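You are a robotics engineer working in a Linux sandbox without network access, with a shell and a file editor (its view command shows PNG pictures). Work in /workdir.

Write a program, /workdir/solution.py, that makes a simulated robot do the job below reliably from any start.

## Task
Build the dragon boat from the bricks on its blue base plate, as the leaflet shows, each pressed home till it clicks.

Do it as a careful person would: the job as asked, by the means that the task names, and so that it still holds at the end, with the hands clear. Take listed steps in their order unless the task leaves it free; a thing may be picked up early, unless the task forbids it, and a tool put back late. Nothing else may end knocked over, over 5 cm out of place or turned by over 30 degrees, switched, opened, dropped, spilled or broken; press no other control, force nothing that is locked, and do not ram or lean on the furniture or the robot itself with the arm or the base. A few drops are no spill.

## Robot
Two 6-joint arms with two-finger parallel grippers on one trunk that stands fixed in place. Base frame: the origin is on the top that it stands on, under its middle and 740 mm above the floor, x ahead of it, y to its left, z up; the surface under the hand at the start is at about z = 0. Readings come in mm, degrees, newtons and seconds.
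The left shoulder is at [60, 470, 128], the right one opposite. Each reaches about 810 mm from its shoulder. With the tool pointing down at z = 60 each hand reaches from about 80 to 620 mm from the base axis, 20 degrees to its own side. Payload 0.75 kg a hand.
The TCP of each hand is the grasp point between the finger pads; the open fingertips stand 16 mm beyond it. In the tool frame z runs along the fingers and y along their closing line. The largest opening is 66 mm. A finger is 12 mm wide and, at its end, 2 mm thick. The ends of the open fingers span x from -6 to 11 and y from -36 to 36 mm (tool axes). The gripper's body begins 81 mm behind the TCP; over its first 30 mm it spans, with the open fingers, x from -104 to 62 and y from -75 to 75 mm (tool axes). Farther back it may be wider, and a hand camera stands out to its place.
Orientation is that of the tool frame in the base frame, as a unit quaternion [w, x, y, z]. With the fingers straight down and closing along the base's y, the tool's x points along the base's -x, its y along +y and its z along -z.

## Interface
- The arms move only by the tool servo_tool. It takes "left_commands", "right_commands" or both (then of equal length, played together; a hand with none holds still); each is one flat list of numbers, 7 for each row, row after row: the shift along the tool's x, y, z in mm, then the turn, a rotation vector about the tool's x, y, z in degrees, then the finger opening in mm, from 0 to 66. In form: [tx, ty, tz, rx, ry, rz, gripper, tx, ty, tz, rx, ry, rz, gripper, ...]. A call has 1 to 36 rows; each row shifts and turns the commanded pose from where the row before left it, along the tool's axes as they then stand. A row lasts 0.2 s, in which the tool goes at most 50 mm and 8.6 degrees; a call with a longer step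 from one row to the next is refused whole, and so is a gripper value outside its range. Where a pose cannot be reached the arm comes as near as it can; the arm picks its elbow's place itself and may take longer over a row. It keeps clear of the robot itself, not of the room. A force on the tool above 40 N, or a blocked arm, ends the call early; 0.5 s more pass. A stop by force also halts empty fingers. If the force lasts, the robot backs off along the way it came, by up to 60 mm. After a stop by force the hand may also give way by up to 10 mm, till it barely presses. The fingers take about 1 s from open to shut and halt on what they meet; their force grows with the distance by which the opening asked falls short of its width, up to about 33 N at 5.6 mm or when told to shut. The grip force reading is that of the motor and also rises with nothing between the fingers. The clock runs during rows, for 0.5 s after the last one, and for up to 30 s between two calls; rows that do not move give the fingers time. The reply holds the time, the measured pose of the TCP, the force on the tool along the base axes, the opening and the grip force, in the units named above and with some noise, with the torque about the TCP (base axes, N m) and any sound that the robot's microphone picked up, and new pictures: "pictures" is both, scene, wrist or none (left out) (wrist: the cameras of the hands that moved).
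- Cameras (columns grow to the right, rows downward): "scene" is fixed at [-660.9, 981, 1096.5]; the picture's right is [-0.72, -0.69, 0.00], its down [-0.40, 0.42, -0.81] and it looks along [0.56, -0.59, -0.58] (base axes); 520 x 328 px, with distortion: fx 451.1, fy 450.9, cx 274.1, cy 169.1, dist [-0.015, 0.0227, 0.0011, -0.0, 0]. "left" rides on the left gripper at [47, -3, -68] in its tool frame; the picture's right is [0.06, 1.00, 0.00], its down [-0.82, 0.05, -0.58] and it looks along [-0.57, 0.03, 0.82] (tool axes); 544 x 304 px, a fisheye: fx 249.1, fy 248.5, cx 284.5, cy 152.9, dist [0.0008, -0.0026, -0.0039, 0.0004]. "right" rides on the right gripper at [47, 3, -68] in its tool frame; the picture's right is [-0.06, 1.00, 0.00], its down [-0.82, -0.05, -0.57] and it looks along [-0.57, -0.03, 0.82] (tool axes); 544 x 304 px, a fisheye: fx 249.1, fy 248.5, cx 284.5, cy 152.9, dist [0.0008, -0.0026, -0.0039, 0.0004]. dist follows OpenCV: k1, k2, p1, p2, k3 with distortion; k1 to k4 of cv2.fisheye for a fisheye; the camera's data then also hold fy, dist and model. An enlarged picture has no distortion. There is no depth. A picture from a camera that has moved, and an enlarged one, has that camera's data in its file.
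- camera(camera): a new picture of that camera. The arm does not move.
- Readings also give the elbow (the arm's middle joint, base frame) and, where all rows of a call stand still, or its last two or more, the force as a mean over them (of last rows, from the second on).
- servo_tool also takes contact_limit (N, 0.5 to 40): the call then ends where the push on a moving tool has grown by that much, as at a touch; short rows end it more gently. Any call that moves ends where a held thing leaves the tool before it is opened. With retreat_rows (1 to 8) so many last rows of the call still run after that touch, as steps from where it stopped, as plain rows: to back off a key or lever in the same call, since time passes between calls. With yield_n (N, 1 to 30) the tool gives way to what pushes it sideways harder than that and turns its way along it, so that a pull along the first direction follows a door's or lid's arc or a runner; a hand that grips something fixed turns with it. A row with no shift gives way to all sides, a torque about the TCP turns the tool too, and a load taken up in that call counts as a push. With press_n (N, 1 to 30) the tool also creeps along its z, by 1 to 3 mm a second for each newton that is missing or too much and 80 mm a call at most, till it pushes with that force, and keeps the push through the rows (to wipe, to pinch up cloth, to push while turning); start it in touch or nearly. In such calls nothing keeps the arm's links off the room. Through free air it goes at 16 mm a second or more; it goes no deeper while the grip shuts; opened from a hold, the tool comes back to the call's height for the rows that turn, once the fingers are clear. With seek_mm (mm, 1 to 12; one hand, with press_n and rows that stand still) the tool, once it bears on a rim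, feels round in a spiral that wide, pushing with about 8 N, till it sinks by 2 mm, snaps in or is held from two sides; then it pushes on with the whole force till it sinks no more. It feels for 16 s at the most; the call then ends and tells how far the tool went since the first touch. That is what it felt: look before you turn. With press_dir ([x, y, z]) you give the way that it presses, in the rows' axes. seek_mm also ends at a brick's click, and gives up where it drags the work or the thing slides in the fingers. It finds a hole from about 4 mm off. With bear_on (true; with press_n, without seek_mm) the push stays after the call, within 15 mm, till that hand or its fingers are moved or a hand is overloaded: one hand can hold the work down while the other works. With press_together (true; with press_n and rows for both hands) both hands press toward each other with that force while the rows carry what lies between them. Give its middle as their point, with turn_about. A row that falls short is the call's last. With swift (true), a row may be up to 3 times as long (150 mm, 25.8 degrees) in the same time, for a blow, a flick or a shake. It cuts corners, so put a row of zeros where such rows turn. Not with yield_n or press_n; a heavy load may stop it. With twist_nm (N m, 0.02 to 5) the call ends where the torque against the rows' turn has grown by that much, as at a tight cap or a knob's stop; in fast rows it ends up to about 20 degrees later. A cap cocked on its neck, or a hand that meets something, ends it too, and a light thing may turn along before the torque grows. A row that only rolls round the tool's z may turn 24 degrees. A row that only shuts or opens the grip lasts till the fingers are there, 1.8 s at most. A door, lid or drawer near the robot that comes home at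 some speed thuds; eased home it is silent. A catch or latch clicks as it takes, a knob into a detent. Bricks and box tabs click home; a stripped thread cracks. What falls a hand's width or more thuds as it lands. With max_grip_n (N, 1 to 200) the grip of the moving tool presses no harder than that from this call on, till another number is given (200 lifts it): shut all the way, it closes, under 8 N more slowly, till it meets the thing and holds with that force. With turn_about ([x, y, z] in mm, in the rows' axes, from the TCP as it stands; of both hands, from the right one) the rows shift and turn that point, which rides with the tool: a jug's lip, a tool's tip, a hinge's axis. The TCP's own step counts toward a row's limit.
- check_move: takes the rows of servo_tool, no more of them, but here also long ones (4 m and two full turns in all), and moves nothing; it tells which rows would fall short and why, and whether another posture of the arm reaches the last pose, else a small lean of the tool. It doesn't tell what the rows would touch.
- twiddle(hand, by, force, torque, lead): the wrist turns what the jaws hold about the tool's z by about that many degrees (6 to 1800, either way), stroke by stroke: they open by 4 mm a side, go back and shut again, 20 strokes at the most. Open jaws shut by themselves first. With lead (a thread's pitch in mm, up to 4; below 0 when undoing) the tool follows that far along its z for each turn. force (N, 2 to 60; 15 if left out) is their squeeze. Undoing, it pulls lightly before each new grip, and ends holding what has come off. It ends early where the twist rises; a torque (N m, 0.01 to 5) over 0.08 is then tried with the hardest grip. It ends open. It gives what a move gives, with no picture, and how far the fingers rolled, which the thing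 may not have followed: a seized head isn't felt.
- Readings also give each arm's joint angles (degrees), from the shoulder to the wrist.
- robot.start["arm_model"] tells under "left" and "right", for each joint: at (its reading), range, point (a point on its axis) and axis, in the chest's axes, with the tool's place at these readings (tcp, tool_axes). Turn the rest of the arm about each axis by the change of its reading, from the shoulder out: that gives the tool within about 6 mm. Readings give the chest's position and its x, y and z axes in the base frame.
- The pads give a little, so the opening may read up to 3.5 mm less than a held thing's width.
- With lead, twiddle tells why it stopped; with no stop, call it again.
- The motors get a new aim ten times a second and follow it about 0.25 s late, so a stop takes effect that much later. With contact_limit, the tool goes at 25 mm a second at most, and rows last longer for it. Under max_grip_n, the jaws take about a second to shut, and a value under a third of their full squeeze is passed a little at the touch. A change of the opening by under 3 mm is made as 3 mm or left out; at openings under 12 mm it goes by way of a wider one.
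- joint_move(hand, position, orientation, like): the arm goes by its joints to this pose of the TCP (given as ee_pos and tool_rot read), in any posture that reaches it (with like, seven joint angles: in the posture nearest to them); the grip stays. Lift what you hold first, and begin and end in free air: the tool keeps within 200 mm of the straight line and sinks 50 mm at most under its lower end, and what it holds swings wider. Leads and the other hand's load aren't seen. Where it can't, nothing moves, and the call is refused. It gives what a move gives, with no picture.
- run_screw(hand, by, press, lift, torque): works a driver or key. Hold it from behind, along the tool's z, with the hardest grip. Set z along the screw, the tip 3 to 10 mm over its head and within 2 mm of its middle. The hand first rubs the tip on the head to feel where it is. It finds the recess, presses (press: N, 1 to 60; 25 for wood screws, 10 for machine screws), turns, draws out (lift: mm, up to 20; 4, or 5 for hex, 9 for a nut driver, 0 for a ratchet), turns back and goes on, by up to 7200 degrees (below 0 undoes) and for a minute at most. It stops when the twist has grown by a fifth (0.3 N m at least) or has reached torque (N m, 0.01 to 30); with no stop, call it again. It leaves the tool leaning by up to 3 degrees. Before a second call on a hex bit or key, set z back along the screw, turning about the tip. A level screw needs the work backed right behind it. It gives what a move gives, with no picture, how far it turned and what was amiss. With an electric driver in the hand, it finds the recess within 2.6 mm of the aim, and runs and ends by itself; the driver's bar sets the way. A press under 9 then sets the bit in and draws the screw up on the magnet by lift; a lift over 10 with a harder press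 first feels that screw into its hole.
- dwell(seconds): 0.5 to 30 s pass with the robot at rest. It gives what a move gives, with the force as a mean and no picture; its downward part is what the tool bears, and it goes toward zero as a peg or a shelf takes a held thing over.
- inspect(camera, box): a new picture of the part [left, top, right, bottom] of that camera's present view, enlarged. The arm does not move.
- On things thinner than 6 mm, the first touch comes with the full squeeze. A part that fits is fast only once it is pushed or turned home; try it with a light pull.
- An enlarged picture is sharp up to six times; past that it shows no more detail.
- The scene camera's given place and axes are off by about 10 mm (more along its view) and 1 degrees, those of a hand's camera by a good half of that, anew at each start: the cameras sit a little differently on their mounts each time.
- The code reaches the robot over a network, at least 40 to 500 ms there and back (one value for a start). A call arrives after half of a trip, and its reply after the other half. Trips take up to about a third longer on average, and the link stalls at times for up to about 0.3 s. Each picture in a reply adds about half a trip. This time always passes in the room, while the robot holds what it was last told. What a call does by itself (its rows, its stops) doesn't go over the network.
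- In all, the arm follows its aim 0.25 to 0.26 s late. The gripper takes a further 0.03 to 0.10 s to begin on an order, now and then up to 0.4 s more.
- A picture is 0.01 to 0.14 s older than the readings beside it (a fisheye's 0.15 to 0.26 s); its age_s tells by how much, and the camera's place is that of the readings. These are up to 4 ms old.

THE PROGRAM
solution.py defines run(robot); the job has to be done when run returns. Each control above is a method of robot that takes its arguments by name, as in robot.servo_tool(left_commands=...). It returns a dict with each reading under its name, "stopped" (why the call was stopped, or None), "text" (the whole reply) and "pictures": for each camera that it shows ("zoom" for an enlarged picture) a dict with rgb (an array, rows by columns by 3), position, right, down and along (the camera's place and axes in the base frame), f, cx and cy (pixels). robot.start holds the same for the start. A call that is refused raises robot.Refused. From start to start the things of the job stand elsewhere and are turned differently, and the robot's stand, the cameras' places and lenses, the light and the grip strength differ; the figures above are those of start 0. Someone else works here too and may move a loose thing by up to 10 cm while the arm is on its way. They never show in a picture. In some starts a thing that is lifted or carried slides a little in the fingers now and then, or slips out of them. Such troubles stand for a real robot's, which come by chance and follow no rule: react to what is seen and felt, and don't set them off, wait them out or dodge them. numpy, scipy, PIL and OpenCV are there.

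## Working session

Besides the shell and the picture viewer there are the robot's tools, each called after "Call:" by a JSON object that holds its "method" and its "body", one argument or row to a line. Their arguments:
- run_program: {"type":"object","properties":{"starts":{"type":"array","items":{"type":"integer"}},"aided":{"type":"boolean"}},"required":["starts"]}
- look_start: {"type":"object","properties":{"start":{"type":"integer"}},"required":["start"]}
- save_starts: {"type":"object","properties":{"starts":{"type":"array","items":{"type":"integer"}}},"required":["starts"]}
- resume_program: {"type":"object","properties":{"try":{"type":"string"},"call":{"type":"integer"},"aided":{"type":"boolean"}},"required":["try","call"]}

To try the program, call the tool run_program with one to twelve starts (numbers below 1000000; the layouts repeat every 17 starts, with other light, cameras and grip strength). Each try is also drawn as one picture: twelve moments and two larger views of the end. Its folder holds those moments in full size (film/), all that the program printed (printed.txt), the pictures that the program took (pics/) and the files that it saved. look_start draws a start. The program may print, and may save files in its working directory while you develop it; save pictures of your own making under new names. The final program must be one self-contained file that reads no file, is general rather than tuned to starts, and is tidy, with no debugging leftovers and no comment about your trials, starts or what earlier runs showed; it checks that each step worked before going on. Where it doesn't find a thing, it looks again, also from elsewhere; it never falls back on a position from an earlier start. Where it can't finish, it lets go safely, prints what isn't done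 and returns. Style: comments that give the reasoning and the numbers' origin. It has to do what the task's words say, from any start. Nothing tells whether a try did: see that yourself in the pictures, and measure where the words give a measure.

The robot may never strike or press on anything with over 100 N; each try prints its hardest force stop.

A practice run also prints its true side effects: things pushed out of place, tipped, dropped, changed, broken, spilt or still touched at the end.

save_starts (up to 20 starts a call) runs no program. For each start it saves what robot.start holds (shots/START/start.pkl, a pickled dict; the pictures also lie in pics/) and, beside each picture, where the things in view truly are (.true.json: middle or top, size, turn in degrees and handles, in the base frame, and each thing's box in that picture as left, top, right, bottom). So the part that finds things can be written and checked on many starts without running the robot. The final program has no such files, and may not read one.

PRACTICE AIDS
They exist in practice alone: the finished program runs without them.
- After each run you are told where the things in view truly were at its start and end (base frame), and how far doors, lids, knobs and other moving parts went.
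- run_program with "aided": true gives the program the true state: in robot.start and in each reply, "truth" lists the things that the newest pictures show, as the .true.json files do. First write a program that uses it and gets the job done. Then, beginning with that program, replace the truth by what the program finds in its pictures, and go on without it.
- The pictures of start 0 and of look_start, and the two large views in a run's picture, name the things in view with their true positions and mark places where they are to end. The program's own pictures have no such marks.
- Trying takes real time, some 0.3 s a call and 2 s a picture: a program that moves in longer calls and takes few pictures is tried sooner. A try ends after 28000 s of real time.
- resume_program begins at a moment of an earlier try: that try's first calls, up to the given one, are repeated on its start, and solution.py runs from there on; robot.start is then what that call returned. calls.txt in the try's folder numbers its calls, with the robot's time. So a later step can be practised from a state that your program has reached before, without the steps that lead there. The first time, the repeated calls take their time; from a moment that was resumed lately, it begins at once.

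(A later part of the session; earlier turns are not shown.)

Call:
{"method": "run_program", "body": {
  "starts": [2],
  "aided": true
}}

```text
start 2: the program ran to its end; ended at 7 s after 6 calls; force stops 0; side effects: none; picture: runs/002_start2/film.png
truly, at the start (base frame, mm): blue base plate middle [221.0, -2.0, 14.0], turned 90.0 degrees; red two-by-four brick middle [314.0, 196.0, 21.0], turned 88.0 degrees; red two-by-two brick middle [455.0, -130.0, 21.0], turned 70.0 degrees; red two-by-four brick middle [349.0, 338.0, 21.0], turned -10.0 degrees; yellow two-by-four brick middle [315.0, -221.0, 21.0], turned 87.0 degrees; yellow two-by-four brick middle [383.0, -115.0, 21.0], turned -80.0 degrees; yellow two-by-four brick middle [266.0, -308.0, 21.0], turned 2.0 degrees; brown two-by-six building plate middle [169.0, -202.0, 14.0], turned 43.0 degrees; brown two-by-six building plate middle [424.0, -45.0, 14.0], turned 180.0 degrees; white two-by-two brick middle [355.0, 267.0, 21.0], turned -89.0 degrees; white two-by-two brick middle [460.0, 12.0, 21.0], turned -165.0 degrees; green two-by-two brick middle [424.0, 75.0, 21.0], turned 103.0 degrees; green two-by-two brick middle [170.0, 218.0, 21.0], turned -164.0 degrees; beige round brick middle [371.0, 151.0, 21.0], turned 91.0 degrees; beige round brick middle [423.0, 145.0, 21.0], turned -33.0 degrees; green two-by-two sloped brick middle [165.0, 279.0, 21.0], turned 67.0 degrees
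truly, at the end (base frame, mm): blue base plate middle [221.0, -2.0, 14.0], turned 90.0 degrees; red two-by-four brick middle [314.0, 196.0, 21.0], turned 88.0 degrees; red two-by-two brick middle [455.0, -130.0, 21.0], turned 70.0 degrees; red two-by-four brick middle [349.0, 338.0, 21.0], turned -10.0 degrees; yellow two-by-four brick middle [315.0, -221.0, 21.0], turned 87.0 degrees; yellow two-by-four brick middle [383.0, -115.0, 21.0], turned -80.0 degrees; yellow two-by-four brick middle [266.0, -308.0, 21.0], turned 2.0 degrees; brown two-by-six building plate middle [169.0, -202.0, 14.0], turned 43.0 degrees; brown two-by-six building plate middle [424.0, -45.0, 14.0], turned 180.0 degrees; white two-by-two brick middle [355.0, 267.0, 21.0], turned -89.0 degrees; white two-by-two brick middle [460.0, 12.0, 21.0], turned -165.0 degrees; green two-by-two brick middle [424.0, 75.0, 21.0], turned 103.0 degrees; green two-by-two brick middle [170.0, 218.0, 21.0], turned -164.0 degrees; beige round brick middle [371.0, 151.0, 21.0], turned 91.0 degrees; beige round brick middle [423.0, 145.0, 21.0], turned -33.0 degrees; green two-by-two sloped brick middle [165.0, 279.0, 21.0], turned 67.0 degrees
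9]
right_gripper_width: 66.0
right_grasp_force: 0.1
right_joint angles: [16.2, -20.7, 0.0, 106.8, 0.3, 93.5, 16.3]
right_elbow: [12.0, -484.1, 430.0]
right joints allow a turn about the tool's z of: [160.0, -190.0]
chest position: [-0.2, 0.1, 128.0]
chest axes: [[1.0, 0.0, 0.0], [0.0, 1.0, 0.0], [0.0, 0.0, 1.0]]
clock: 4.0
left_ee_pos: [301.2, 400.1, 248.6]
left_tool_rot: [0.002, -0.002, 1.0, -0.008]
left_wrist_force: [4.1, -1.8, 2.6]
left_ft_torque: [0.02, -0.11, 0.02]
left_gripper_width: 66.0
left_grasp_force: 0.0
left_joint angles: [15.5, -20.6, 0.0, 107.1, 0.8, 93.1, 15.8]
left_elbow: [12.2, 483.3, 430.0]
right_ee_pos: [299.4, -399.1, 249.9]
right_tool_rot: [0.002, 0.0, 1.0, 0.004]
right_wrist_force: [4.1, 1.4, 1.4]
right_ft_torque: [0.03, -0.08, -0.1]
right_gripper_width: 66.0
right_grasp_force: 0.0
right_joint angles: [16.2, -20.8, 0.0, 107.0, 0.4, 93.5, 16.2]
right_elbow: [11.1, -484.0, 430.0]
left joints allow a turn about the tool's z of: [190.0, -160.0]
chest position: [-0.2, 0.1, 128.0]
chest axes: [[1.0, 0.0, 0.0], [0.0, 1.0, 0.0], [0.0, 0.0, 1.0]]
dict_keys(['stopped', 'text', 'taken', 'truth', 'pictures']) taken
clock: 6.7
left_ee_pos: [326.9, 27.3, 197.0]
left_tool_rot: [0.296, 0.005, 0.955, 0.006]
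left_wrist_force: [-1.8, 8.1, -1.8]
left_ft_torque: [-0.02, 0.06, -0.06]
left_gripper_width: 66.0
left_grasp_force: 0.0
left_joint angles: [70.9, 22.8, 0.0, 70.9, -33.5, 76.7, 75.4]
left_elbow: [115.9, 308.0, 381.0]
right_ee_pos: [299.1, -399.2, 249.8]
right_tool_rot: [0.001, 0.0, 1.0, 0.004]
right_wrist_force: [3.0, 1.7, 1.5]
right_ft_torque: [0.0, -0.08, -0.07]
right_gripper_width: 66.0
right_grasp_force: 0.0
right_joint angles: [16.2, -20.8, 0.0, 107.0, 0.4, 93.6, 16.2]
right_elbow: [11.1, -484.0, 430.0]
left joints allow a turn about the tool's z of: [250.0, -100.0]
chest position: [-0.2, 0.1, 128.0]
chest axes: [[1.0, 0.0, 0.0], [0.0, 1.0, 0.0], [0.0, 0.0, 1.0]]
1.33 times; it has an f, cx and cy of its own {'position': array([250.6,  23.4, 226.1]), 'right': array([-0.0469,  0.9987, -0.019 ]), 'down': array([0.3425, 0.034 , 0.9389]), 'along': array([ 0.9384,  0.0375, -0.3436]), 'f': 332.5, 'cx': 283.1, 'cy': 399.2, 'age_s': 0.183, 'rgb': (544, 544, 3)}
1.35 times; it has an f, cx and cy of its own {'position': array([251. ,  23.2, 225.8]), 'right': array([-0.0474,  0.9987, -0.0185]), 'down': array([0.3408, 0.0336, 0.9395]), 'along': array([ 0.939 ,  0.0382, -0.342 ]), 'f': 337.3, 'cx': 283.0, 'cy': 154.7, 'age_s': 0.18, 'rgb': (544, 544, 3)}
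```

```bash
cd /workdir; ls -R runs/002_start2; cat runs/002_start2/calls.txt; head -30 runs/002_start2/printed.txt;  python3 -c "
import pickle, numpy as np
np.set_printoptions(precision=2,suppress=True)
for i in range(17):
    s=pickle.load(open(f'shots/{i}/start.pkl','rb'))
    P=s['pictures'];p=P['scene']; l=P['left']; r=P['right']
    print(i,p['position'],p['along'],p['f'],p['rgb'].shape,'| L',s['left_ee_pos'],l['f'],l['cx'],l['cy'],'| R',s['right_ee_pos'],r['f'],r['cx'],r['cy'], s['chest position'], s['arm_model']['left']['point'][1])
"
```

```text
runs/002_start2:
calls.txt
film
film.png
pics
printed.txt
solution.py

runs/002_start2/film:
00_0s.png
01_0s.png
02_0s.png
03_4s.png
04_4s.png
05_4s.png
06_4s.png
07_4s.png
08_4s.png
09_7s.png
10_7s.png
11_7s.png

runs/002_start2/pics:
000_left.json
000_left.png
000_right.json
000_right.png
000_scene.json
000_scene.png
003_scene.json
003_scene.png
004_left.json
004_left.png
005_zoom.json
005_zoom.png
006_zoom.json
006_zoom.png
1 1.6 s servo_tool
2 4.0 s servo_tool
3 4.0 s camera
4 6.7 s servo_tool
5 6.8 s inspect
6 6.9 s inspect
dict_keys(['stopped', 'text', 'clock', 'left_ee_pos', 'left_tool_rot', 'left_wrist_force', 'left_ft_torque', 'left_gripper_width', 'left_grasp_force', 'left_joint angles', 'left_elbow', 'right_ee_pos', 'right_tool_rot', 'right_wrist_force', 'right_ft_torque', 'right_gripper_width', 'right_grasp_force', 'right_joint angles', 'right_elbow', 'chest position', 'chest axes', 'truth', 'pictures', 'arm_model'])
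clock: 1.6
left_ee_pos: [349.3, 45.1, 215.3]
left_tool_rot: [-0.008, 0.004, 1.0, 0.01]
left_wrist_force: [-1.8, 2.1, -2.2]
left_ft_torque: [0.06, -0.02, 0.01]
left_gripper_width: 66.0
left_grasp_force: 0.1
left_joint angles: [55.7, 38.0, 0.0, 35.2, 0.1, 108.3, 55.3]
left_elbow: [190.0, 279.1, 328.2]
right_ee_pos: [300.2, -399.1, 250.3]
right_tool_rot: [0.003, 0.001, 1.0, 0.004]
right_wrist_force: [3.1, 1.5, 1.7]
right_ft_torque: [0.0, -0.11, -0.09]
right_gripper_width: 66.0
right_grasp_force: 0.1
right_joint angles: [16.2, -20.7, 0.0, 106.8, 0.3, 93.5, 16.3]
right_elbow: [12.0, -484.1, 430.0]
right joints allow a turn about the tool's z of: [160.0, -190.0]
chest position: [-0.2, 0.1, 128.0]
chest axes: [[1.0, 0.0, 0.0], [0.0, 1.0, 0.0], [0.0, 0.0, 1.0]]
clock: 4.0
left_ee_pos: [301.2, 400.1, 248.6]
left_tool_rot: [0.002, -0.002, 1.0, -0.008]
left_wrist_force: [4.1, -1.8, 2.6]
left_ft_torque: [0.02, -0.11, 0.02]
left_gripper_width: 66.0
left_grasp_force: 0.0
left_joint angles: [15.5, -20.6, 0.0, 107.1, 0.8, 93.1, 15.8]
left_elbow: [12.2, 483.3, 430.0]
0 [-660.9  981.  1096.5] [ 0.56 -0.59 -0.58] 451.1 (328, 520, 3) | L [343.4, 79.5, 215.0] 249.1 284.5 152.9 | R [351.0, -225.7, 216.9] 249.1 284.5 152.9 [0.1, 0.1, 127.9] [60.0, 470.0, 0.0]
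1 [-243.3 -619.7 1068.8] [ 0.37  0.5  -0.78] 451.1 (328, 520, 3) | L [322.4, 145.1, 217.0] 249.1 284.5 152.9 | R [305.1, -178.2, 289.3] 249.1 284.5 152.9 [0.1, -0.0, 128.1] [60.0, 470.0, 0.0]
2 [ -31.9  -72.  1002.1] [ 0.29  0.14 -0.95] 433.1 (328, 520, 3) | L [349.8, 44.9, 215.0] 249.1 284.5 152.9 | R [355.0, -218.9, 217.1] 249.1 284.5 152.9 [-0.2, 0.1, 128.0] [60.0, 470.0, 0.0]
3 [-243.   643.5 1109.1] [ 0.39 -0.48 -0.79] 451.1 (328, 520, 3) | L [345.5, 70.2, 214.8] 249.1 284.5 152.9 | R [310.4, -167.5, 238.9] 249.1 284.5 152.9 [0.0, -0.0, 128.3] [60.0, 470.0, 0.0]
4 [-183.7  571.4 1157. ] [ 0.34 -0.47 -0.81] 451.1 (328, 520, 3) | L [346.9, 62.6, 215.2] 249.1 284.5 152.9 | R [362.2, -332.5, 262.5] 249.1 284.5 152.9 [-0.1, -0.0, 128.0] [60.0, 470.0, 0.0]
5 [-280.8  821.4 1485. ] [ 0.33 -0.48 -0.82] 451.1 (328, 520, 3) | L [346.7, 60.9, 214.9] 249.1 284.5 152.9 | R [280.8, -215.6, 303.5] 249.1 284.5 152.9 [0.1, 0.1, 128.1] [60.0, 470.0, 0.0]
6 [-244.8 -521.8  619.3] [ 0.48  0.64 -0.6 ] 407.5 (328, 520, 3) | L [329.7, 127.7, 264.0] 249.1 284.5 152.9 | R [311.8, -164.7, 290.6] 249.1 284.5 152.9 [0.2, 0.0, 128.0] [60.0, 470.0, 0.0]
7 [-280.7  577.   592.7] [ 0.61 -0.58 -0.54] 446.1 (328, 520, 3) | L [335.2, 109.4, 215.2] 249.1 284.5 152.9 | R [284.1, -210.9, 287.5] 249.1 284.5 152.9 [0.0, 0.0, 128.1] [60.0, 470.0, 0.0]
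8 [ -81.2 -615.5 1094.2] [ 0.26  0.53 -0.81] 451.1 (328, 520, 3) | L [326.0, 135.5, 238.8] 249.1 284.5 152.9 | R [369.3, -193.3, 217.6] 249.1 284.5 152.9 [0.0, 0.1, 128.1] [60.0, 470.0, 0.0]
9 [ -44.3   59.8 1005.5] [ 0.26 -0.05 -0.97] 336.5 (328, 520, 3) | L [345.0, 70.8, 215.5] 249.1 284.5 152.9 | R [310.2, -168.5, 257.9] 249.1 284.5 152.9 [0.0, 0.1, 127.9] [60.0, 470.0, 0.0]
10 [-226.3  440.7  825.7] [ 0.45 -0.4  -0.8 ] 368.3 (328, 520, 3) | L [337.6, 102.7, 235.7] 249.1 284.5 152.9 | R [299.1, -188.5, 280.2] 249.1 284.5 152.9 [-0.1, 0.2, 127.9] [60.0, 470.0, 0.0]
11 [ -255.9 -1427.3   982.5] [ 0.28  0.81 -0.51] 451.1 (328, 520, 3) | L [328.5, 128.8, 217.2] 249.1 284.5 152.9 | R [303.4, -181.6, 245.1] 249.1 284.5 152.9 [0.2, 0.0, 127.9] [60.0, 470.0, 0.0]
12 [-153.5 -409.9  803.1] [ 0.43  0.44 -0.79] 413.5 (328, 520, 3) | L [287.1, 30.7, 264.5] 249.1 284.5 152.9 | R [313.5, -276.8, 257.7] 249.1 284.5 152.9 [-0.1, 0.0, 127.9] [60.0, 470.0, 0.0]
13 [-193.5  -13.1 1278.8] [ 0.39  0.04 -0.92] 451.1 (328, 520, 3) | L [334.7, 109.5, 215.1] 249.1 284.5 152.9 | R [319.4, -147.7, 216.2] 249.1 284.5 152.9 [-0.2, -0.1, 127.9] [60.0, 470.0, 0.0]
14 [-361.4  910.2 1367. ] [ 0.39 -0.54 -0.75] 451.1 (328, 520, 3) | L [326.8, 132.3, 216.1] 249.1 284.5 152.9 | R [368.1, -196.3, 216.7] 249.1 284.5 152.9 [-0.1, 0.0, 127.9] [60.0, 470.0, 0.0]
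15 [ -41.2 -509.5  790.9] [ 0.28  0.56 -0.78] 444.7 (328, 520, 3) | L [349.0, 48.7, 214.5] 249.1 284.5 152.9 | R [301.2, -184.8, 241.9] 249.1 284.5 152.9 [-0.1, 0.1, 128.1] [60.0, 470.0, 0.0]
16 [-129.1 -104.9  978.6] [ 0.37  0.06 -0.93] 391.3 (328, 520, 3) | L [287.4, 1.3, 215.1] 249.1 284.5 152.9 | R [357.8, -318.1, 258.0] 249.1 284.5 152.9 [0.1, -0.1, 127.8] [60.0, 470.0, 0.0]
```

View /workdir/runs/002_start2/film.png

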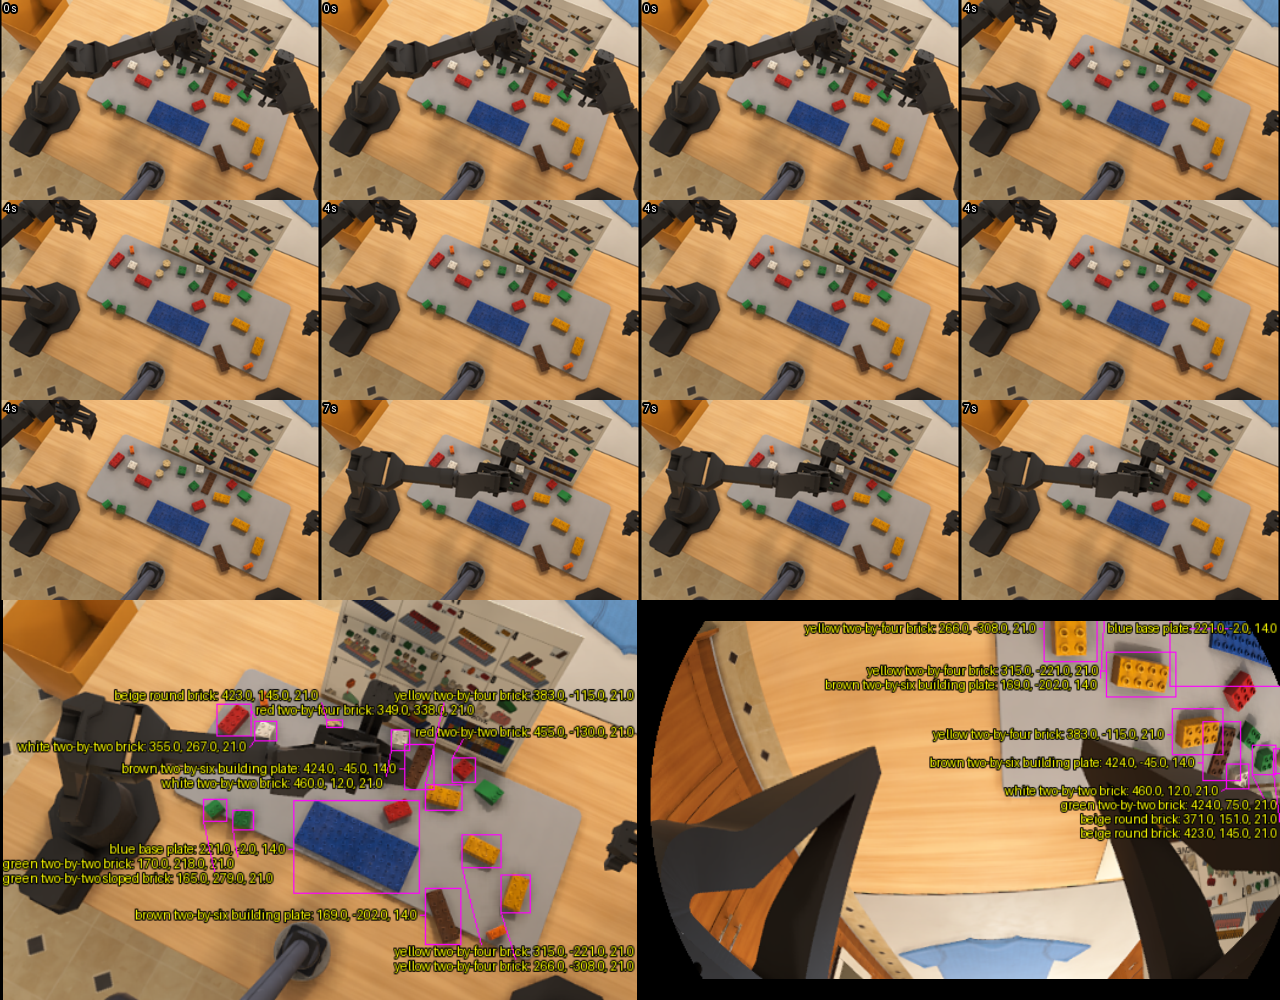

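```bash
cd /workdir; python3 -c "
import cv2, numpy as np
d='runs/002_start2/pics/'
a=cv2.imread(d+'005_zoom.png')[::-1,::-1];b=cv2.imread(d+'006_zoom.png')[::-1,::-1];c=cv2.imread(d+'004_left.png')[::-1,::-1]
c=np.vstack([c,np.zeros((240,544,3),np.uint8)])
cv2.imwrite('tmp/a.png',np.hstack([c,a,b]))"; cat runs/002_start2/pics/005_zoom.json
```

```text
{"position": [250.6, 23.4, 226.1], "right": [-0.0469, 0.9987, -0.019], "down": [0.3425, 0.034, 0.9389], "along": [0.9384, 0.0375, -0.3436], "f": 332.5, "cx": 283.1, "cy": 399.2, "age_s": 0.183}
```

View /workdir/tmp/a.png

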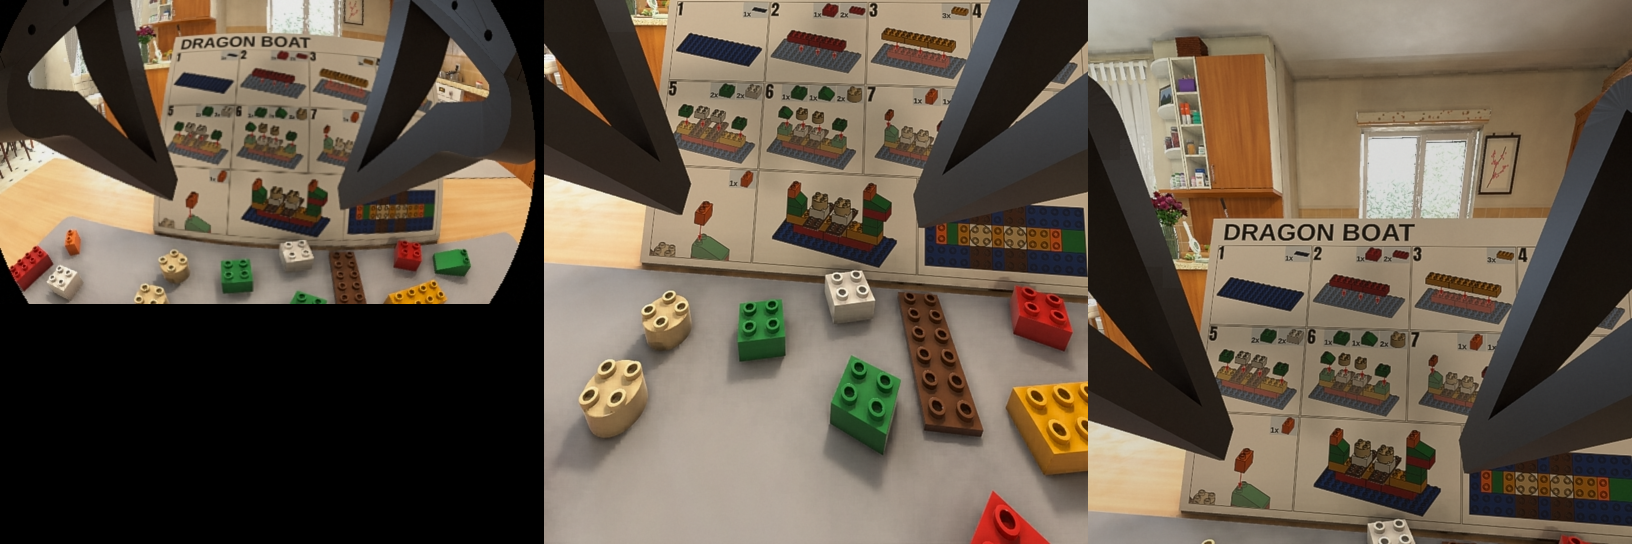

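```bash
cd /workdir; cat > solution.py <<'EOF'
import numpy as np, cv2
from scipy.spatial.transform import Rotation as Rot
def pose(r,h):
    q=r[h+'_tool_rot']; return np.array(r[h+'_ee_pos']), Rot.from_quat([q[1],q[2],q[3],q[0]])
def rows_to(p0,R0,p1,R1,g,step=40,ang=7):
    rv=(R0.inv()*R1).as_rotvec(degrees=True)
    n=int(max(1,np.ceil(np.linalg.norm(p1-p0)/step),np.ceil(np.linalg.norm(rv)/ang)))
    out=[];R=R0
    for i in range(n):
        d=R.inv().apply((p1-p0)/n); out+= list(d)+list(rv/n)+[g]; R=R*Rot.from_rotvec(rv/n,degrees=True)
    return [float(x) for x in out]
DOWN=Rot.from_matrix([[-1,0,0],[0,1,0],[0,0,-1]])
def proj(c,P):
    d=np.array(P)-c['position']; x,y,z=d@c['right'],d@c['down'],d@c['along']
    r=np.hypot(x,y); th=np.arctan2(r,z)
    return c['cx']+c['f']*th*x/r, c['cy']+c['f']*th*y/r
def run(robot):
    r=robot.start
    def go(h,p,R,g=66,**k):
        nonlocal r
        p0,R0=pose(r,h)
        r=robot.servo_tool(**{h+'_commands':rows_to(p0,R0,np.array(p,float),R,g)},**k)
    go('right',[300,-400,250],DOWN)
    for h,y in [('left',70),('right',-130)]:
        if h=='right': go('left',[300,400,250],DOWN)
        go(h,[330,y,220],Rot.from_euler('y',-40,degrees=True)*DOWN,pictures='wrist')
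        for b in [[200,20,290,110],[280,20,370,110],[200,90,290,180],[280,90,370,180],[200,160,290,250],[280,160,370,250]]:
            z=robot.inspect(camera=h,box=b)
            print(z['text'])
EOF
```

```text
(no output)
```

Call:
{"method": "run_program", "body": {
  "starts": [2]
}}

```text
start 2: the program ran to its end; ended at 9 s after 16 calls; force stops 0; side effects: none; picture: runs/003_start2/film.png
truly, at the start (base frame, mm): blue base plate middle [221.0, -2.0, 14.0], turned 90.0 degrees; red two-by-four brick middle [314.0, 196.0, 21.0], turned 88.0 degrees; red two-by-two brick middle [455.0, -130.0, 21.0], turned 70.0 degrees; red two-by-four brick middle [349.0, 338.0, 21.0], turned -10.0 degrees; yellow two-by-four brick middle [315.0, -221.0, 21.0], turned 87.0 degrees; yellow two-by-four brick middle [383.0, -115.0, 21.0], turned -80.0 degrees; yellow two-by-four brick middle [266.0, -308.0, 21.0], turned 2.0 degrees; brown two-by-six building plate middle [169.0, -202.0, 14.0], turned 43.0 degrees; brown two-by-six building plate middle [424.0, -45.0, 14.0], turned 180.0 degrees; white two-by-two brick middle [355.0, 267.0, 21.0], turned -89.0 degrees; white two-by-two brick middle [460.0, 12.0, 21.0], turned -165.0 degrees; green two-by-two brick middle [424.0, 75.0, 21.0], turned 103.0 degrees; green two-by-two brick middle [170.0, 218.0, 21.0], turned -164.0 degrees; beige round brick middle [371.0, 151.0, 21.0], turned 91.0 degrees; beige round brick middle [423.0, 145.0, 21.0], turned -33.0 degrees; green two-by-two sloped brick middle [165.0, 279.0, 21.0], turned 67.0 degrees
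truly, at the end (base frame, mm): blue base plate middle [221.0, -2.0, 14.0], turned 90.0 degrees; red two-by-four brick middle [314.0, 196.0, 21.0], turned 88.0 degrees; red two-by-two brick middle [455.0, -130.0, 21.0], turned 70.0 degrees; red two-by-four brick middle [349.0, 338.0, 21.0], turned -10.0 degrees; yellow two-by-four brick middle [315.0, -221.0, 21.0], turned 87.0 degrees; yellow two-by-four brick middle [383.0, -115.0, 21.0], turned -80.0 degrees; yellow two-by-four brick middle [266.0, -308.0, 21.0], turned 2.0 degrees; brown two-by-six building plate middle [169.0, -202.0, 14.0], turned 43.0 degrees; brown two-by-six building plate middle [424.0, -45.0, 14.0], turned 180.0 degrees; white two-by-two brick middle [355.0, 267.0, 21.0], turned -89.0 degrees; white two-by-two brick middle [460.0, 12.0, 21.0], turned -165.0 degrees; green two-by-two brick middle [424.0, 75.0, 21.0], turned 103.0 degrees; green two-by-two brick middle [170.0, 218.0, 21.0], turned -164.0 degrees; beige round brick middle [371.0, 151.0, 21.0], turned 91.0 degrees; beige round brick middle [423.0, 145.0, 21.0], turned -33.0 degrees; green two-by-two sloped brick middle [165.0, 279.0, 21.0], turned 67.0 degrees
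4.90 times; it has an f, cx and cy of its own
4.89 times; it has an f, cx and cy of its own
5.69 times; it has an f, cx and cy of its own
5.68 times; it has an f, cx and cy of its own
5.44 times; it has an f, cx and cy of its own
5.43 times; it has an f, cx and cy of its own
4.90 times; it has an f, cx and cy of its own
4.89 times; it has an f, cx and cy of its own
5.69 times; it has an f, cx and cy of its own
5.68 times; it has an f, cx and cy of its own
5.44 times; it has an f, cx and cy of its own
5.43 times; it has an f, cx and cy of its own
```

```bash
cd /workdir; python3 -c "
import cv2, numpy as np, glob
fs=sorted(glob.glob('runs/003_start2/pics/*zoom.png'))
ims=[cv2.imread(f)[::-1,::-1] for f in fs]
ims=[np.clip(i*1.5,0,255).astype(np.uint8) for i in ims]
print([i.shape for i in ims])
for k in range(2):
    m=ims[k*6:k*6+6]
    cv2.imwrite(f'tmp/a{k}.png',np.vstack([np.hstack([m[5],m[4]]),np.hstack([m[3],m[2]]),np.hstack([m[1],m[0]])]))"
```

```text
[(544, 544, 3), (544, 544, 3), (544, 544, 3), (544, 544, 3), (544, 544, 3), (544, 544, 3), (544, 544, 3), (544, 544, 3), (544, 544, 3), (544, 544, 3), (544, 544, 3), (544, 544, 3)]
```

View /workdir/tmp/a0.png

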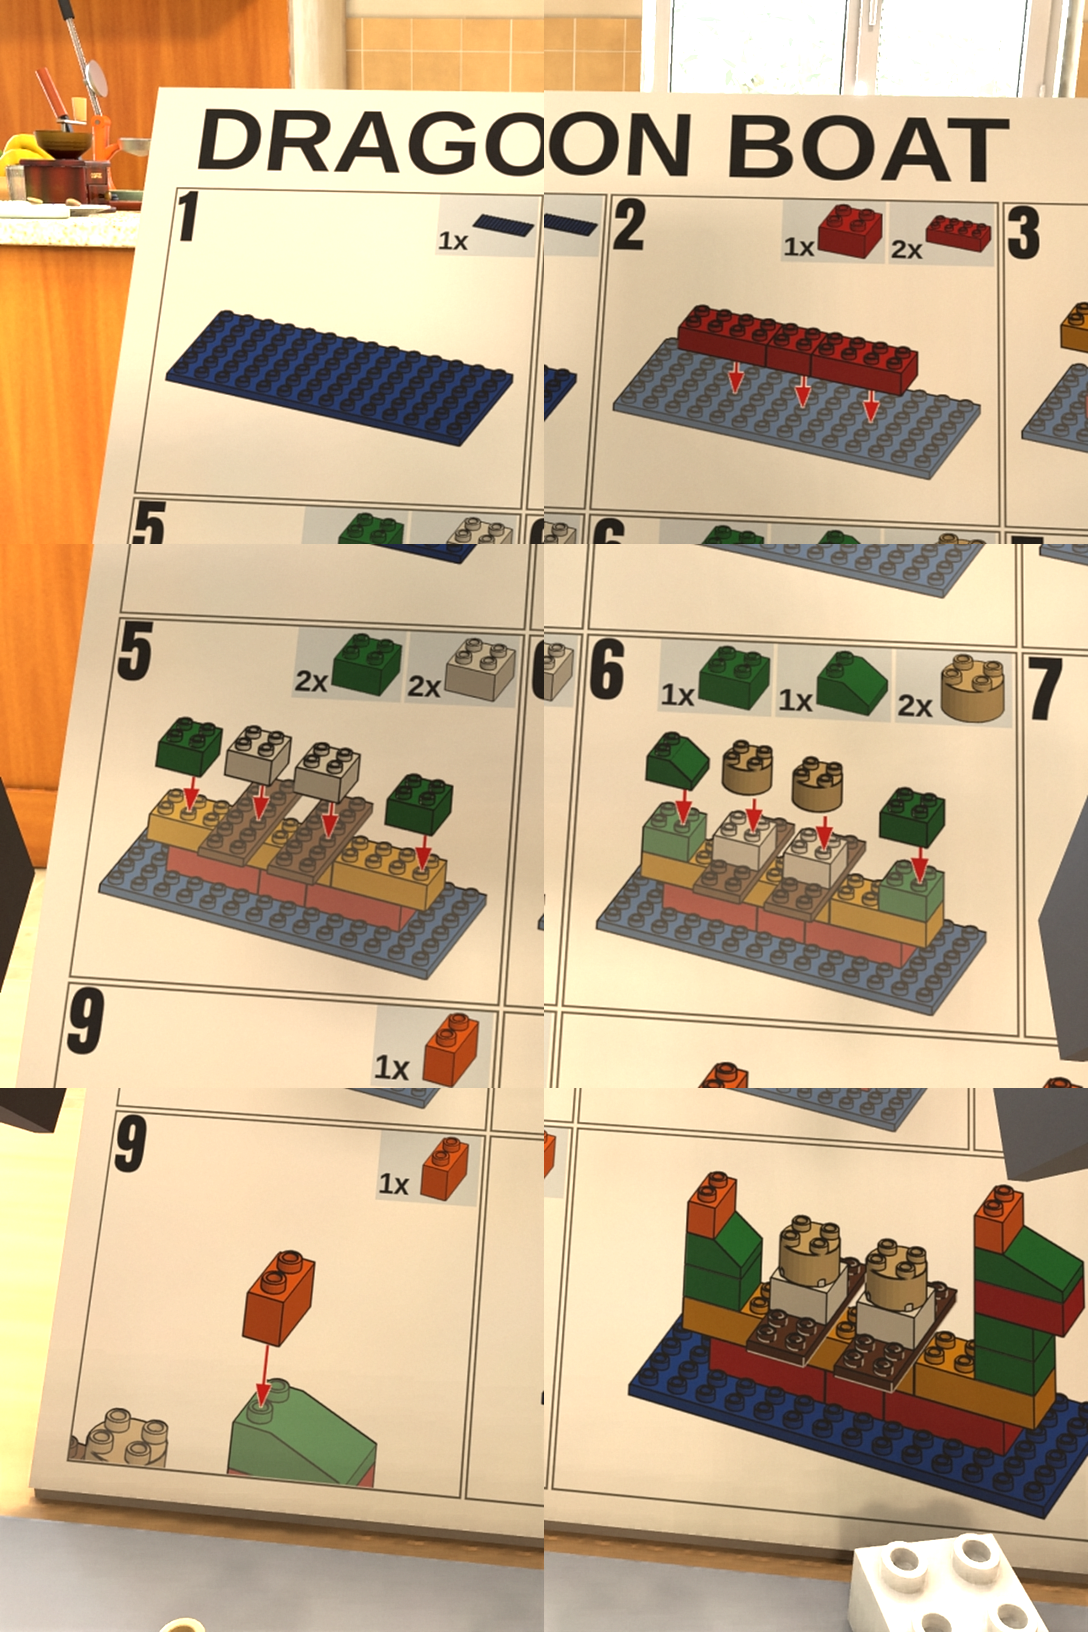

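View /workdir/tmp/a1.png

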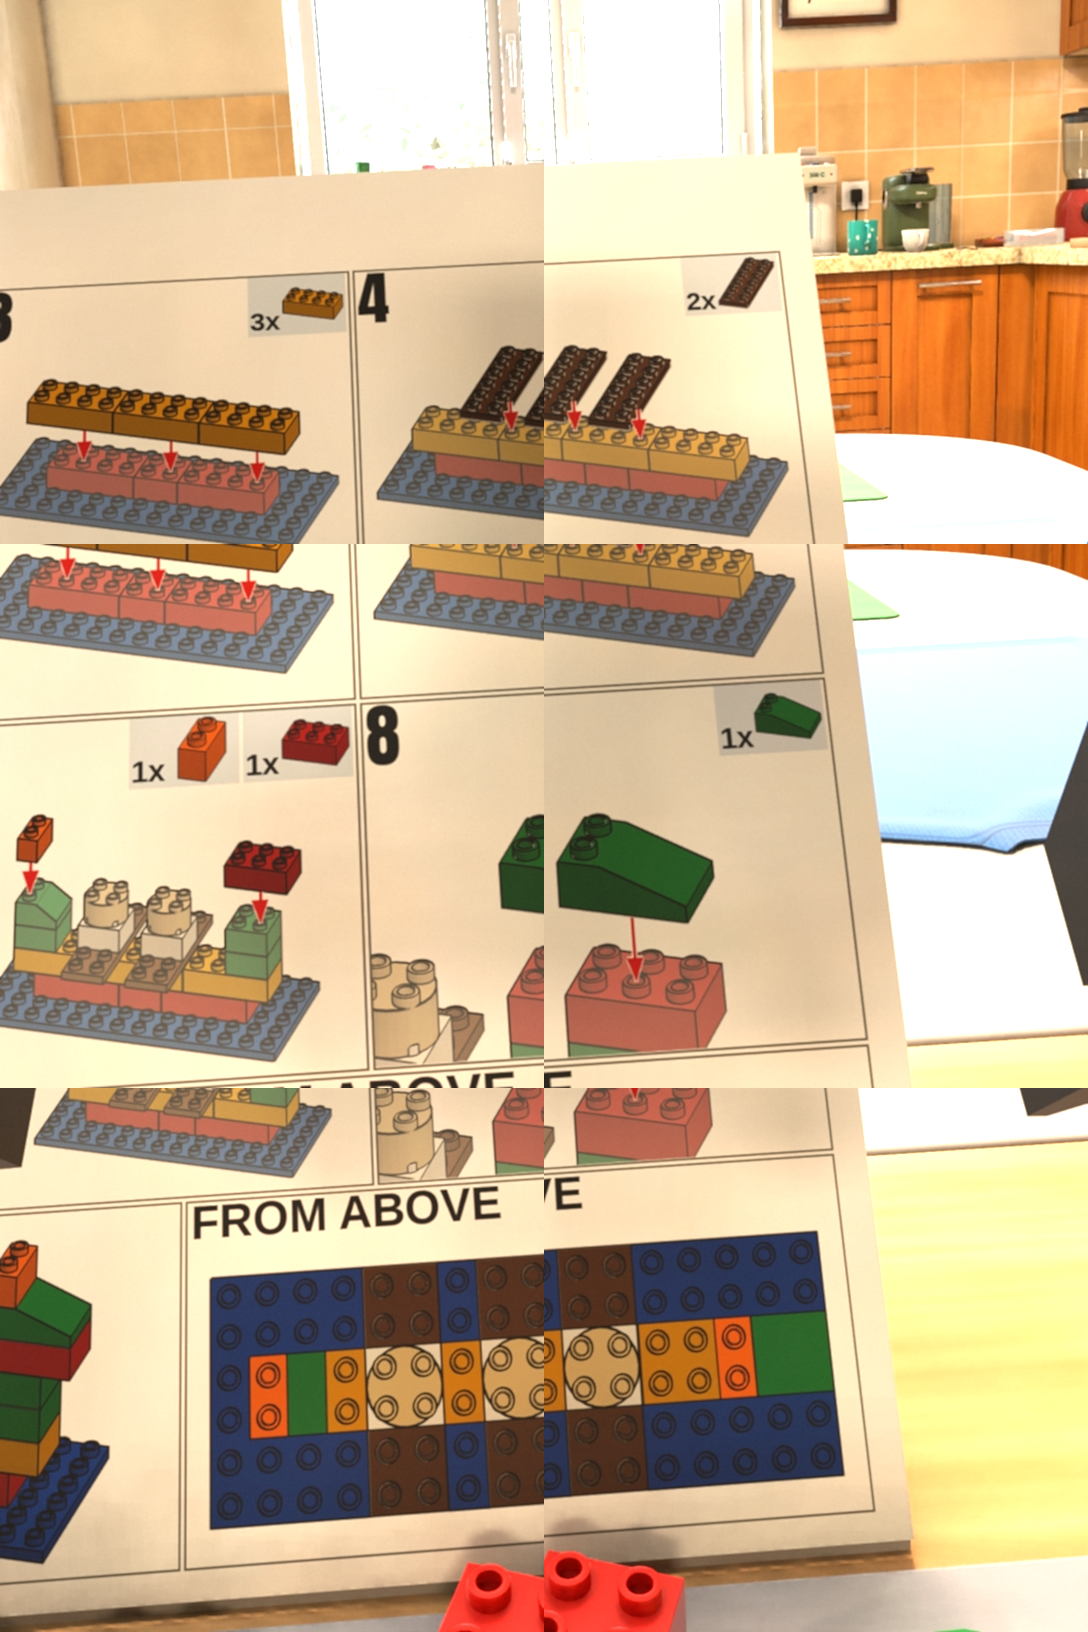

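```bash
cd /workdir
cat > solution.py <<'EOF'
import numpy as np, cv2, time
from scipy.spatial.transform import Rotation as Rot
np.set_printoptions(precision=2,suppress=True)
def pose(r,h):
    q=r[h+'_tool_rot']; return np.array(r[h+'_ee_pos']), Rot.from_quat([q[1],q[2],q[3],q[0]])
def rows_to(p0,R0,p1,R1,g,step=40,ang=7):
    rv=(R0.inv()*R1).as_rotvec(degrees=True)
    n=int(max(1,np.ceil(np.linalg.norm(p1-p0)/step),np.ceil(np.linalg.norm(rv)/ang)))
    out=[];R=R0
    for i in range(n):
        d=R.inv().apply((p1-p0)/n); out+= list(d)+list(rv/n)+[g]; R=R*Rot.from_rotvec(rv/n,degrees=True)
    return [float(x) for x in out]
DOWN=Rot.from_matrix([[-1,0,0],[0,1,0],[0,0,-1]])
def run(robot):
    r=robot.start
    def show(tag,h):
        p,R=pose(r,h); print(tag,'t',r['clock'],p,(R*R0.inv()).as_rotvec(degrees=True),'F',r[h+'_wrist_force'],r[h+'_joint angles'],r['stopped'])
    def go(h,p,R,g=66,**k):
        nonlocal r
        p0,R0=pose(r,h)
        r=robot.servo_tool(**{h+'_commands':rows_to(p0,R0,np.array(p,float),R,g)},**k)
    R0=Rot.from_euler('z',-90,degrees=True)*DOWN
    go('right',[300,-400,250],DOWN)
    go('left',[221,20,120],R0); show('go','left')
    go('left',[221,20,70],R0,pictures='both'); show('go','left')
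    for b in [[0,0,544,304],[135,0,435,300],[185,0,385,200],[185,0,385,60],[185,-100,385,100],[240,0,330,200]]:
        try:
            z=robot.inspect(camera='left',box=b)
            print(b,z['text'], {k:(v if k!='rgb' else v.shape) for k,v in z['pictures']['zoom'].items()})
        except robot.Refused as e: print(b,'refused',e)
    for i in range(3):
        r=robot.servo_tool(left_commands=[0,0,0,0,0,0,66]); show('zero','left')
    r=robot.dwell(seconds=3); show('dwell','left')
    for ax in range(3):
        for s in [1,1,1,1,1,-1,-1,-1,-1,-1,3,3,-3,-3]:
            row=[0,0,0,0,0,0,66]; row[ax]=s
            r=robot.servo_tool(left_commands=row); show(f'ax{ax} {s}','left')
    for ax in range(3,6):
        for s in [1,1,1,-1,-1,-1]:
            row=[0,0,0,0,0,0,66]; row[ax]=s
            r=robot.servo_tool(left_commands=row); show(f'ax{ax} {s}','left')
    print(robot.check_move(left_commands=[-200,0,0,0,0,0,66]))
EOF
```

```text
(no output)
```

Call:
{"method": "run_program", "body": {
  "starts": [7]
}}

```text
start 7: the program ran to its end; ended at 62 s after 74 calls; force stops 0; side effects: none; picture: runs/004_start7/film.png
truly, at the start (base frame, mm): blue base plate middle [221.0, -2.0, 14.0], turned 90.0 degrees; red two-by-four brick middle [314.0, 196.0, 21.0], turned 88.0 degrees; red two-by-two brick middle [310.0, -222.0, 21.0], turned 41.0 degrees; red two-by-four brick middle [157.0, 183.0, 20.0], turned 174.0 degrees; yellow two-by-four brick middle [386.0, -182.0, 21.0], turned 35.0 degrees; yellow two-by-four brick middle [347.0, 47.0, 21.0], turned -13.0 degrees; yellow two-by-four brick middle [317.0, -303.0, 21.0], turned 129.0 degrees; brown two-by-six building plate middle [179.0, -205.0, 14.0], turned 126.0 degrees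; brown two-by-six building plate middle [374.0, -89.0, 14.0], turned 90.0 degrees; white two-by-two brick middle [248.0, 206.0, 21.0], turned 30.0 degrees; white two-by-two brick middle [441.0, 185.0, 21.0], turned 72.0 degrees; green two-by-two brick middle [459.0, 132.0, 21.0], turned 78.0 degrees; green two-by-two brick middle [197.0, 240.0, 21.0], turned 2.0 degrees; beige round brick middle [371.0, 151.0, 21.0], turned 91.0 degrees; beige round brick middle [442.0, -9.0, 21.0], turned 92.0 degrees; green two-by-two sloped brick middle [374.0, 347.0, 21.0], turned -138.0 degrees
truly, at the end (base frame, mm): blue base plate middle [221.0, -2.0, 14.0], turned 90.0 degrees; red two-by-four brick middle [314.0, 196.0, 21.0], turned 88.0 degrees; red two-by-two brick middle [310.0, -222.0, 21.0], turned 41.0 degrees; red two-by-four brick middle [157.0, 183.0, 20.0], turned 174.0 degrees; yellow two-by-four brick middle [386.0, -182.0, 21.0], turned 35.0 degrees; yellow two-by-four brick middle [347.0, 47.0, 21.0], turned -13.0 degrees; yellow two-by-four brick middle [317.0, -303.0, 21.0], turned 129.0 degrees; brown two-by-six building plate middle [179.0, -205.0, 14.0], turned 126.0 degrees; brown two-by-six building plate middle [374.0, -89.0, 14.0], turned 90.0 degrees; white two-by-two brick middle [248.0, 206.0, 21.0], turned 30.0 degrees; white two-by-two brick middle [441.0, 185.0, 21.0], turned 72.0 degrees; green two-by-two brick middle [459.0, 132.0, 21.0], turned 78.0 degrees; green two-by-two brick middle [197.0, 240.0, 21.0], turned 2.0 degrees; beige round brick middle [371.0, 151.0, 21.0], turned 91.0 degrees; beige round brick middle [442.0, -9.0, 21.0], turned 92.0 degrees; green two-by-two sloped brick middle [374.0, 347.0, 21.0], turned -138.0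 degrees
23.1  63.6] [ 1.05  1.22 -0.65] F [-1.7, 4.2, 0.0] [70.3, 28.5, 0.0, 81.0, 0.8, 71.9, -20.7] None
ax3 1 t 48.3 [217.3  23.1  66.1] [ 0.89  2.19 -0.65] F [-4.1, 8.9, 0.0] [69.9, 28.5, 0.0, 80.5, 1.8, 72.6, -21.3] None
ax3 1 t 49.1 [216.9  22.6  66.1] [ 0.81  3.24 -0.57] F [-3.3, 7.8, -0.5] [69.5, 28.8, 0.0, 79.9, 2.8, 73.2, -22.0] None
ax3 -1 t 49.9 [220.1  21.6  65.9] [ 0.65  2.27 -0.81] F [-0.6, 0.2, 1.2] [69.5, 28.8, 0.0, 79.9, 2.0, 72.6, -21.9] None
ax3 -1 t 50.9 [221.   21.5  65.8] [ 0.97  1.3  -0.81] F [1.2, -0.7, 1.0] [69.9, 28.9, 0.0, 79.9, 1.0, 72.6, -21.2] None
ax3 -1 t 51.7 [221.4  20.7  64.7] [ 0.81  0.65 -0.81] F [1.8, -4.9, 0.7] [70.1, 28.9, 0.0, 80.1, 0.3, 72.0, -20.8] None
ax4 1 t 52.5 [221.5  22.2  64.5] [ 1.46  0.   -0.97] F [0.5, -0.1, -0.3] [70.4, 28.9, 0.0, 80.1, -0.5, 72.3, -20.4] None
ax4 1 t 53.3 [220.1  24.2  65.6] [ 2.67  0.41 -0.65] F [-2.9, 7.6, -0.7] [70.5, 29.3, 0.0, 79.3, -0.6, 74.2, -20.0] None
ax4 1 t 54.2 [220.2  24.3  66.1] [ 3.49  0.24 -0.57] F [-2.8, 7.9, -0.9] [70.6, 29.7, 0.0, 78.4, -1.0, 75.3, -19.7] None
ax4 -1 t 55.0 [220.9  21.4  66.3] [ 2.84  0.08 -0.65] F [1.5, -1.7, 0.9] [70.6, 29.8, 0.0, 78.3, -1.0, 74.7, -19.7] None
ax4 -1 t 55.8 [220.   20.2  63. ] [ 2.19  0.24 -0.49] F [1.4, -6.3, -0.3] [70.6, 29.8, 0.0, 78.9, -0.5, 73.5, -19.7] None
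ax4 -1 t 56.6 [218.3  20.8  58.8] [ 1.7   0.41 -0.32] F [2.6, -8.5, -1.3] [70.6, 29.6, 0.0, 80.1, -0.2, 72.1, -19.7] None
ax5 1 t 57.4 [218.9  20.3  58.8] [ 1.54  0.41 -1.13] F [2.5, -8.8, -0.9] [70.6, 29.6, 0.0, 80.1, -0.2, 71.8, -20.5] None
ax5 1 t 58.2 [218.3  21.9  58.6] [ 1.7   0.41 -2.59] F [0.4, -1.0, -1.2] [70.6, 29.4, 0.0, 80.5, -0.2, 71.9, -21.9] None
ax5 1 t 59.0 [218.3  21.7  58.8] [ 1.62  0.49 -3.4 ] F [0.9, -4.5, -0.8] [70.6, 29.4, 0.0, 80.5, -0.2, 71.9, -22.8] None
ax5 -1 t 59.8 [218.5  21.4  58.8] [ 1.46  0.32 -3.24] F [2.8, -7.2, -1.6] [70.6, 29.4, 0.0, 80.5, -0.2, 71.7, -22.6] None
ax5 -1 t 60.6 [218.2  21.8  58.9] [ 1.62  0.49 -2.43] F [1.7, -3.8, -1.0] [70.6, 29.3, 0.0, 80.5, -0.1, 71.9, -21.7] None
ax5 -1 t 61.4 [218.1  21.7  59. ] [ 1.62  0.49 -1.13] F [0.8, -3.4, -1.5] [70.6, 29.3, 0.0, 80.5, -0.1, 71.9, -20.5] None
{'stopped': None, 'text': 'left hand would fall short: row 1 (row 1: the arm is stretched; short by 84.0 mm and 0.0 degrees; no clear posture reaches the last pose from here)', 'left hand would fall short': 'row 1 (row 1: the arm is stretched; short by 84.0 mm and 0.0 degrees; no clear posture reaches the last pose from here)', 'pictures': {}}
```

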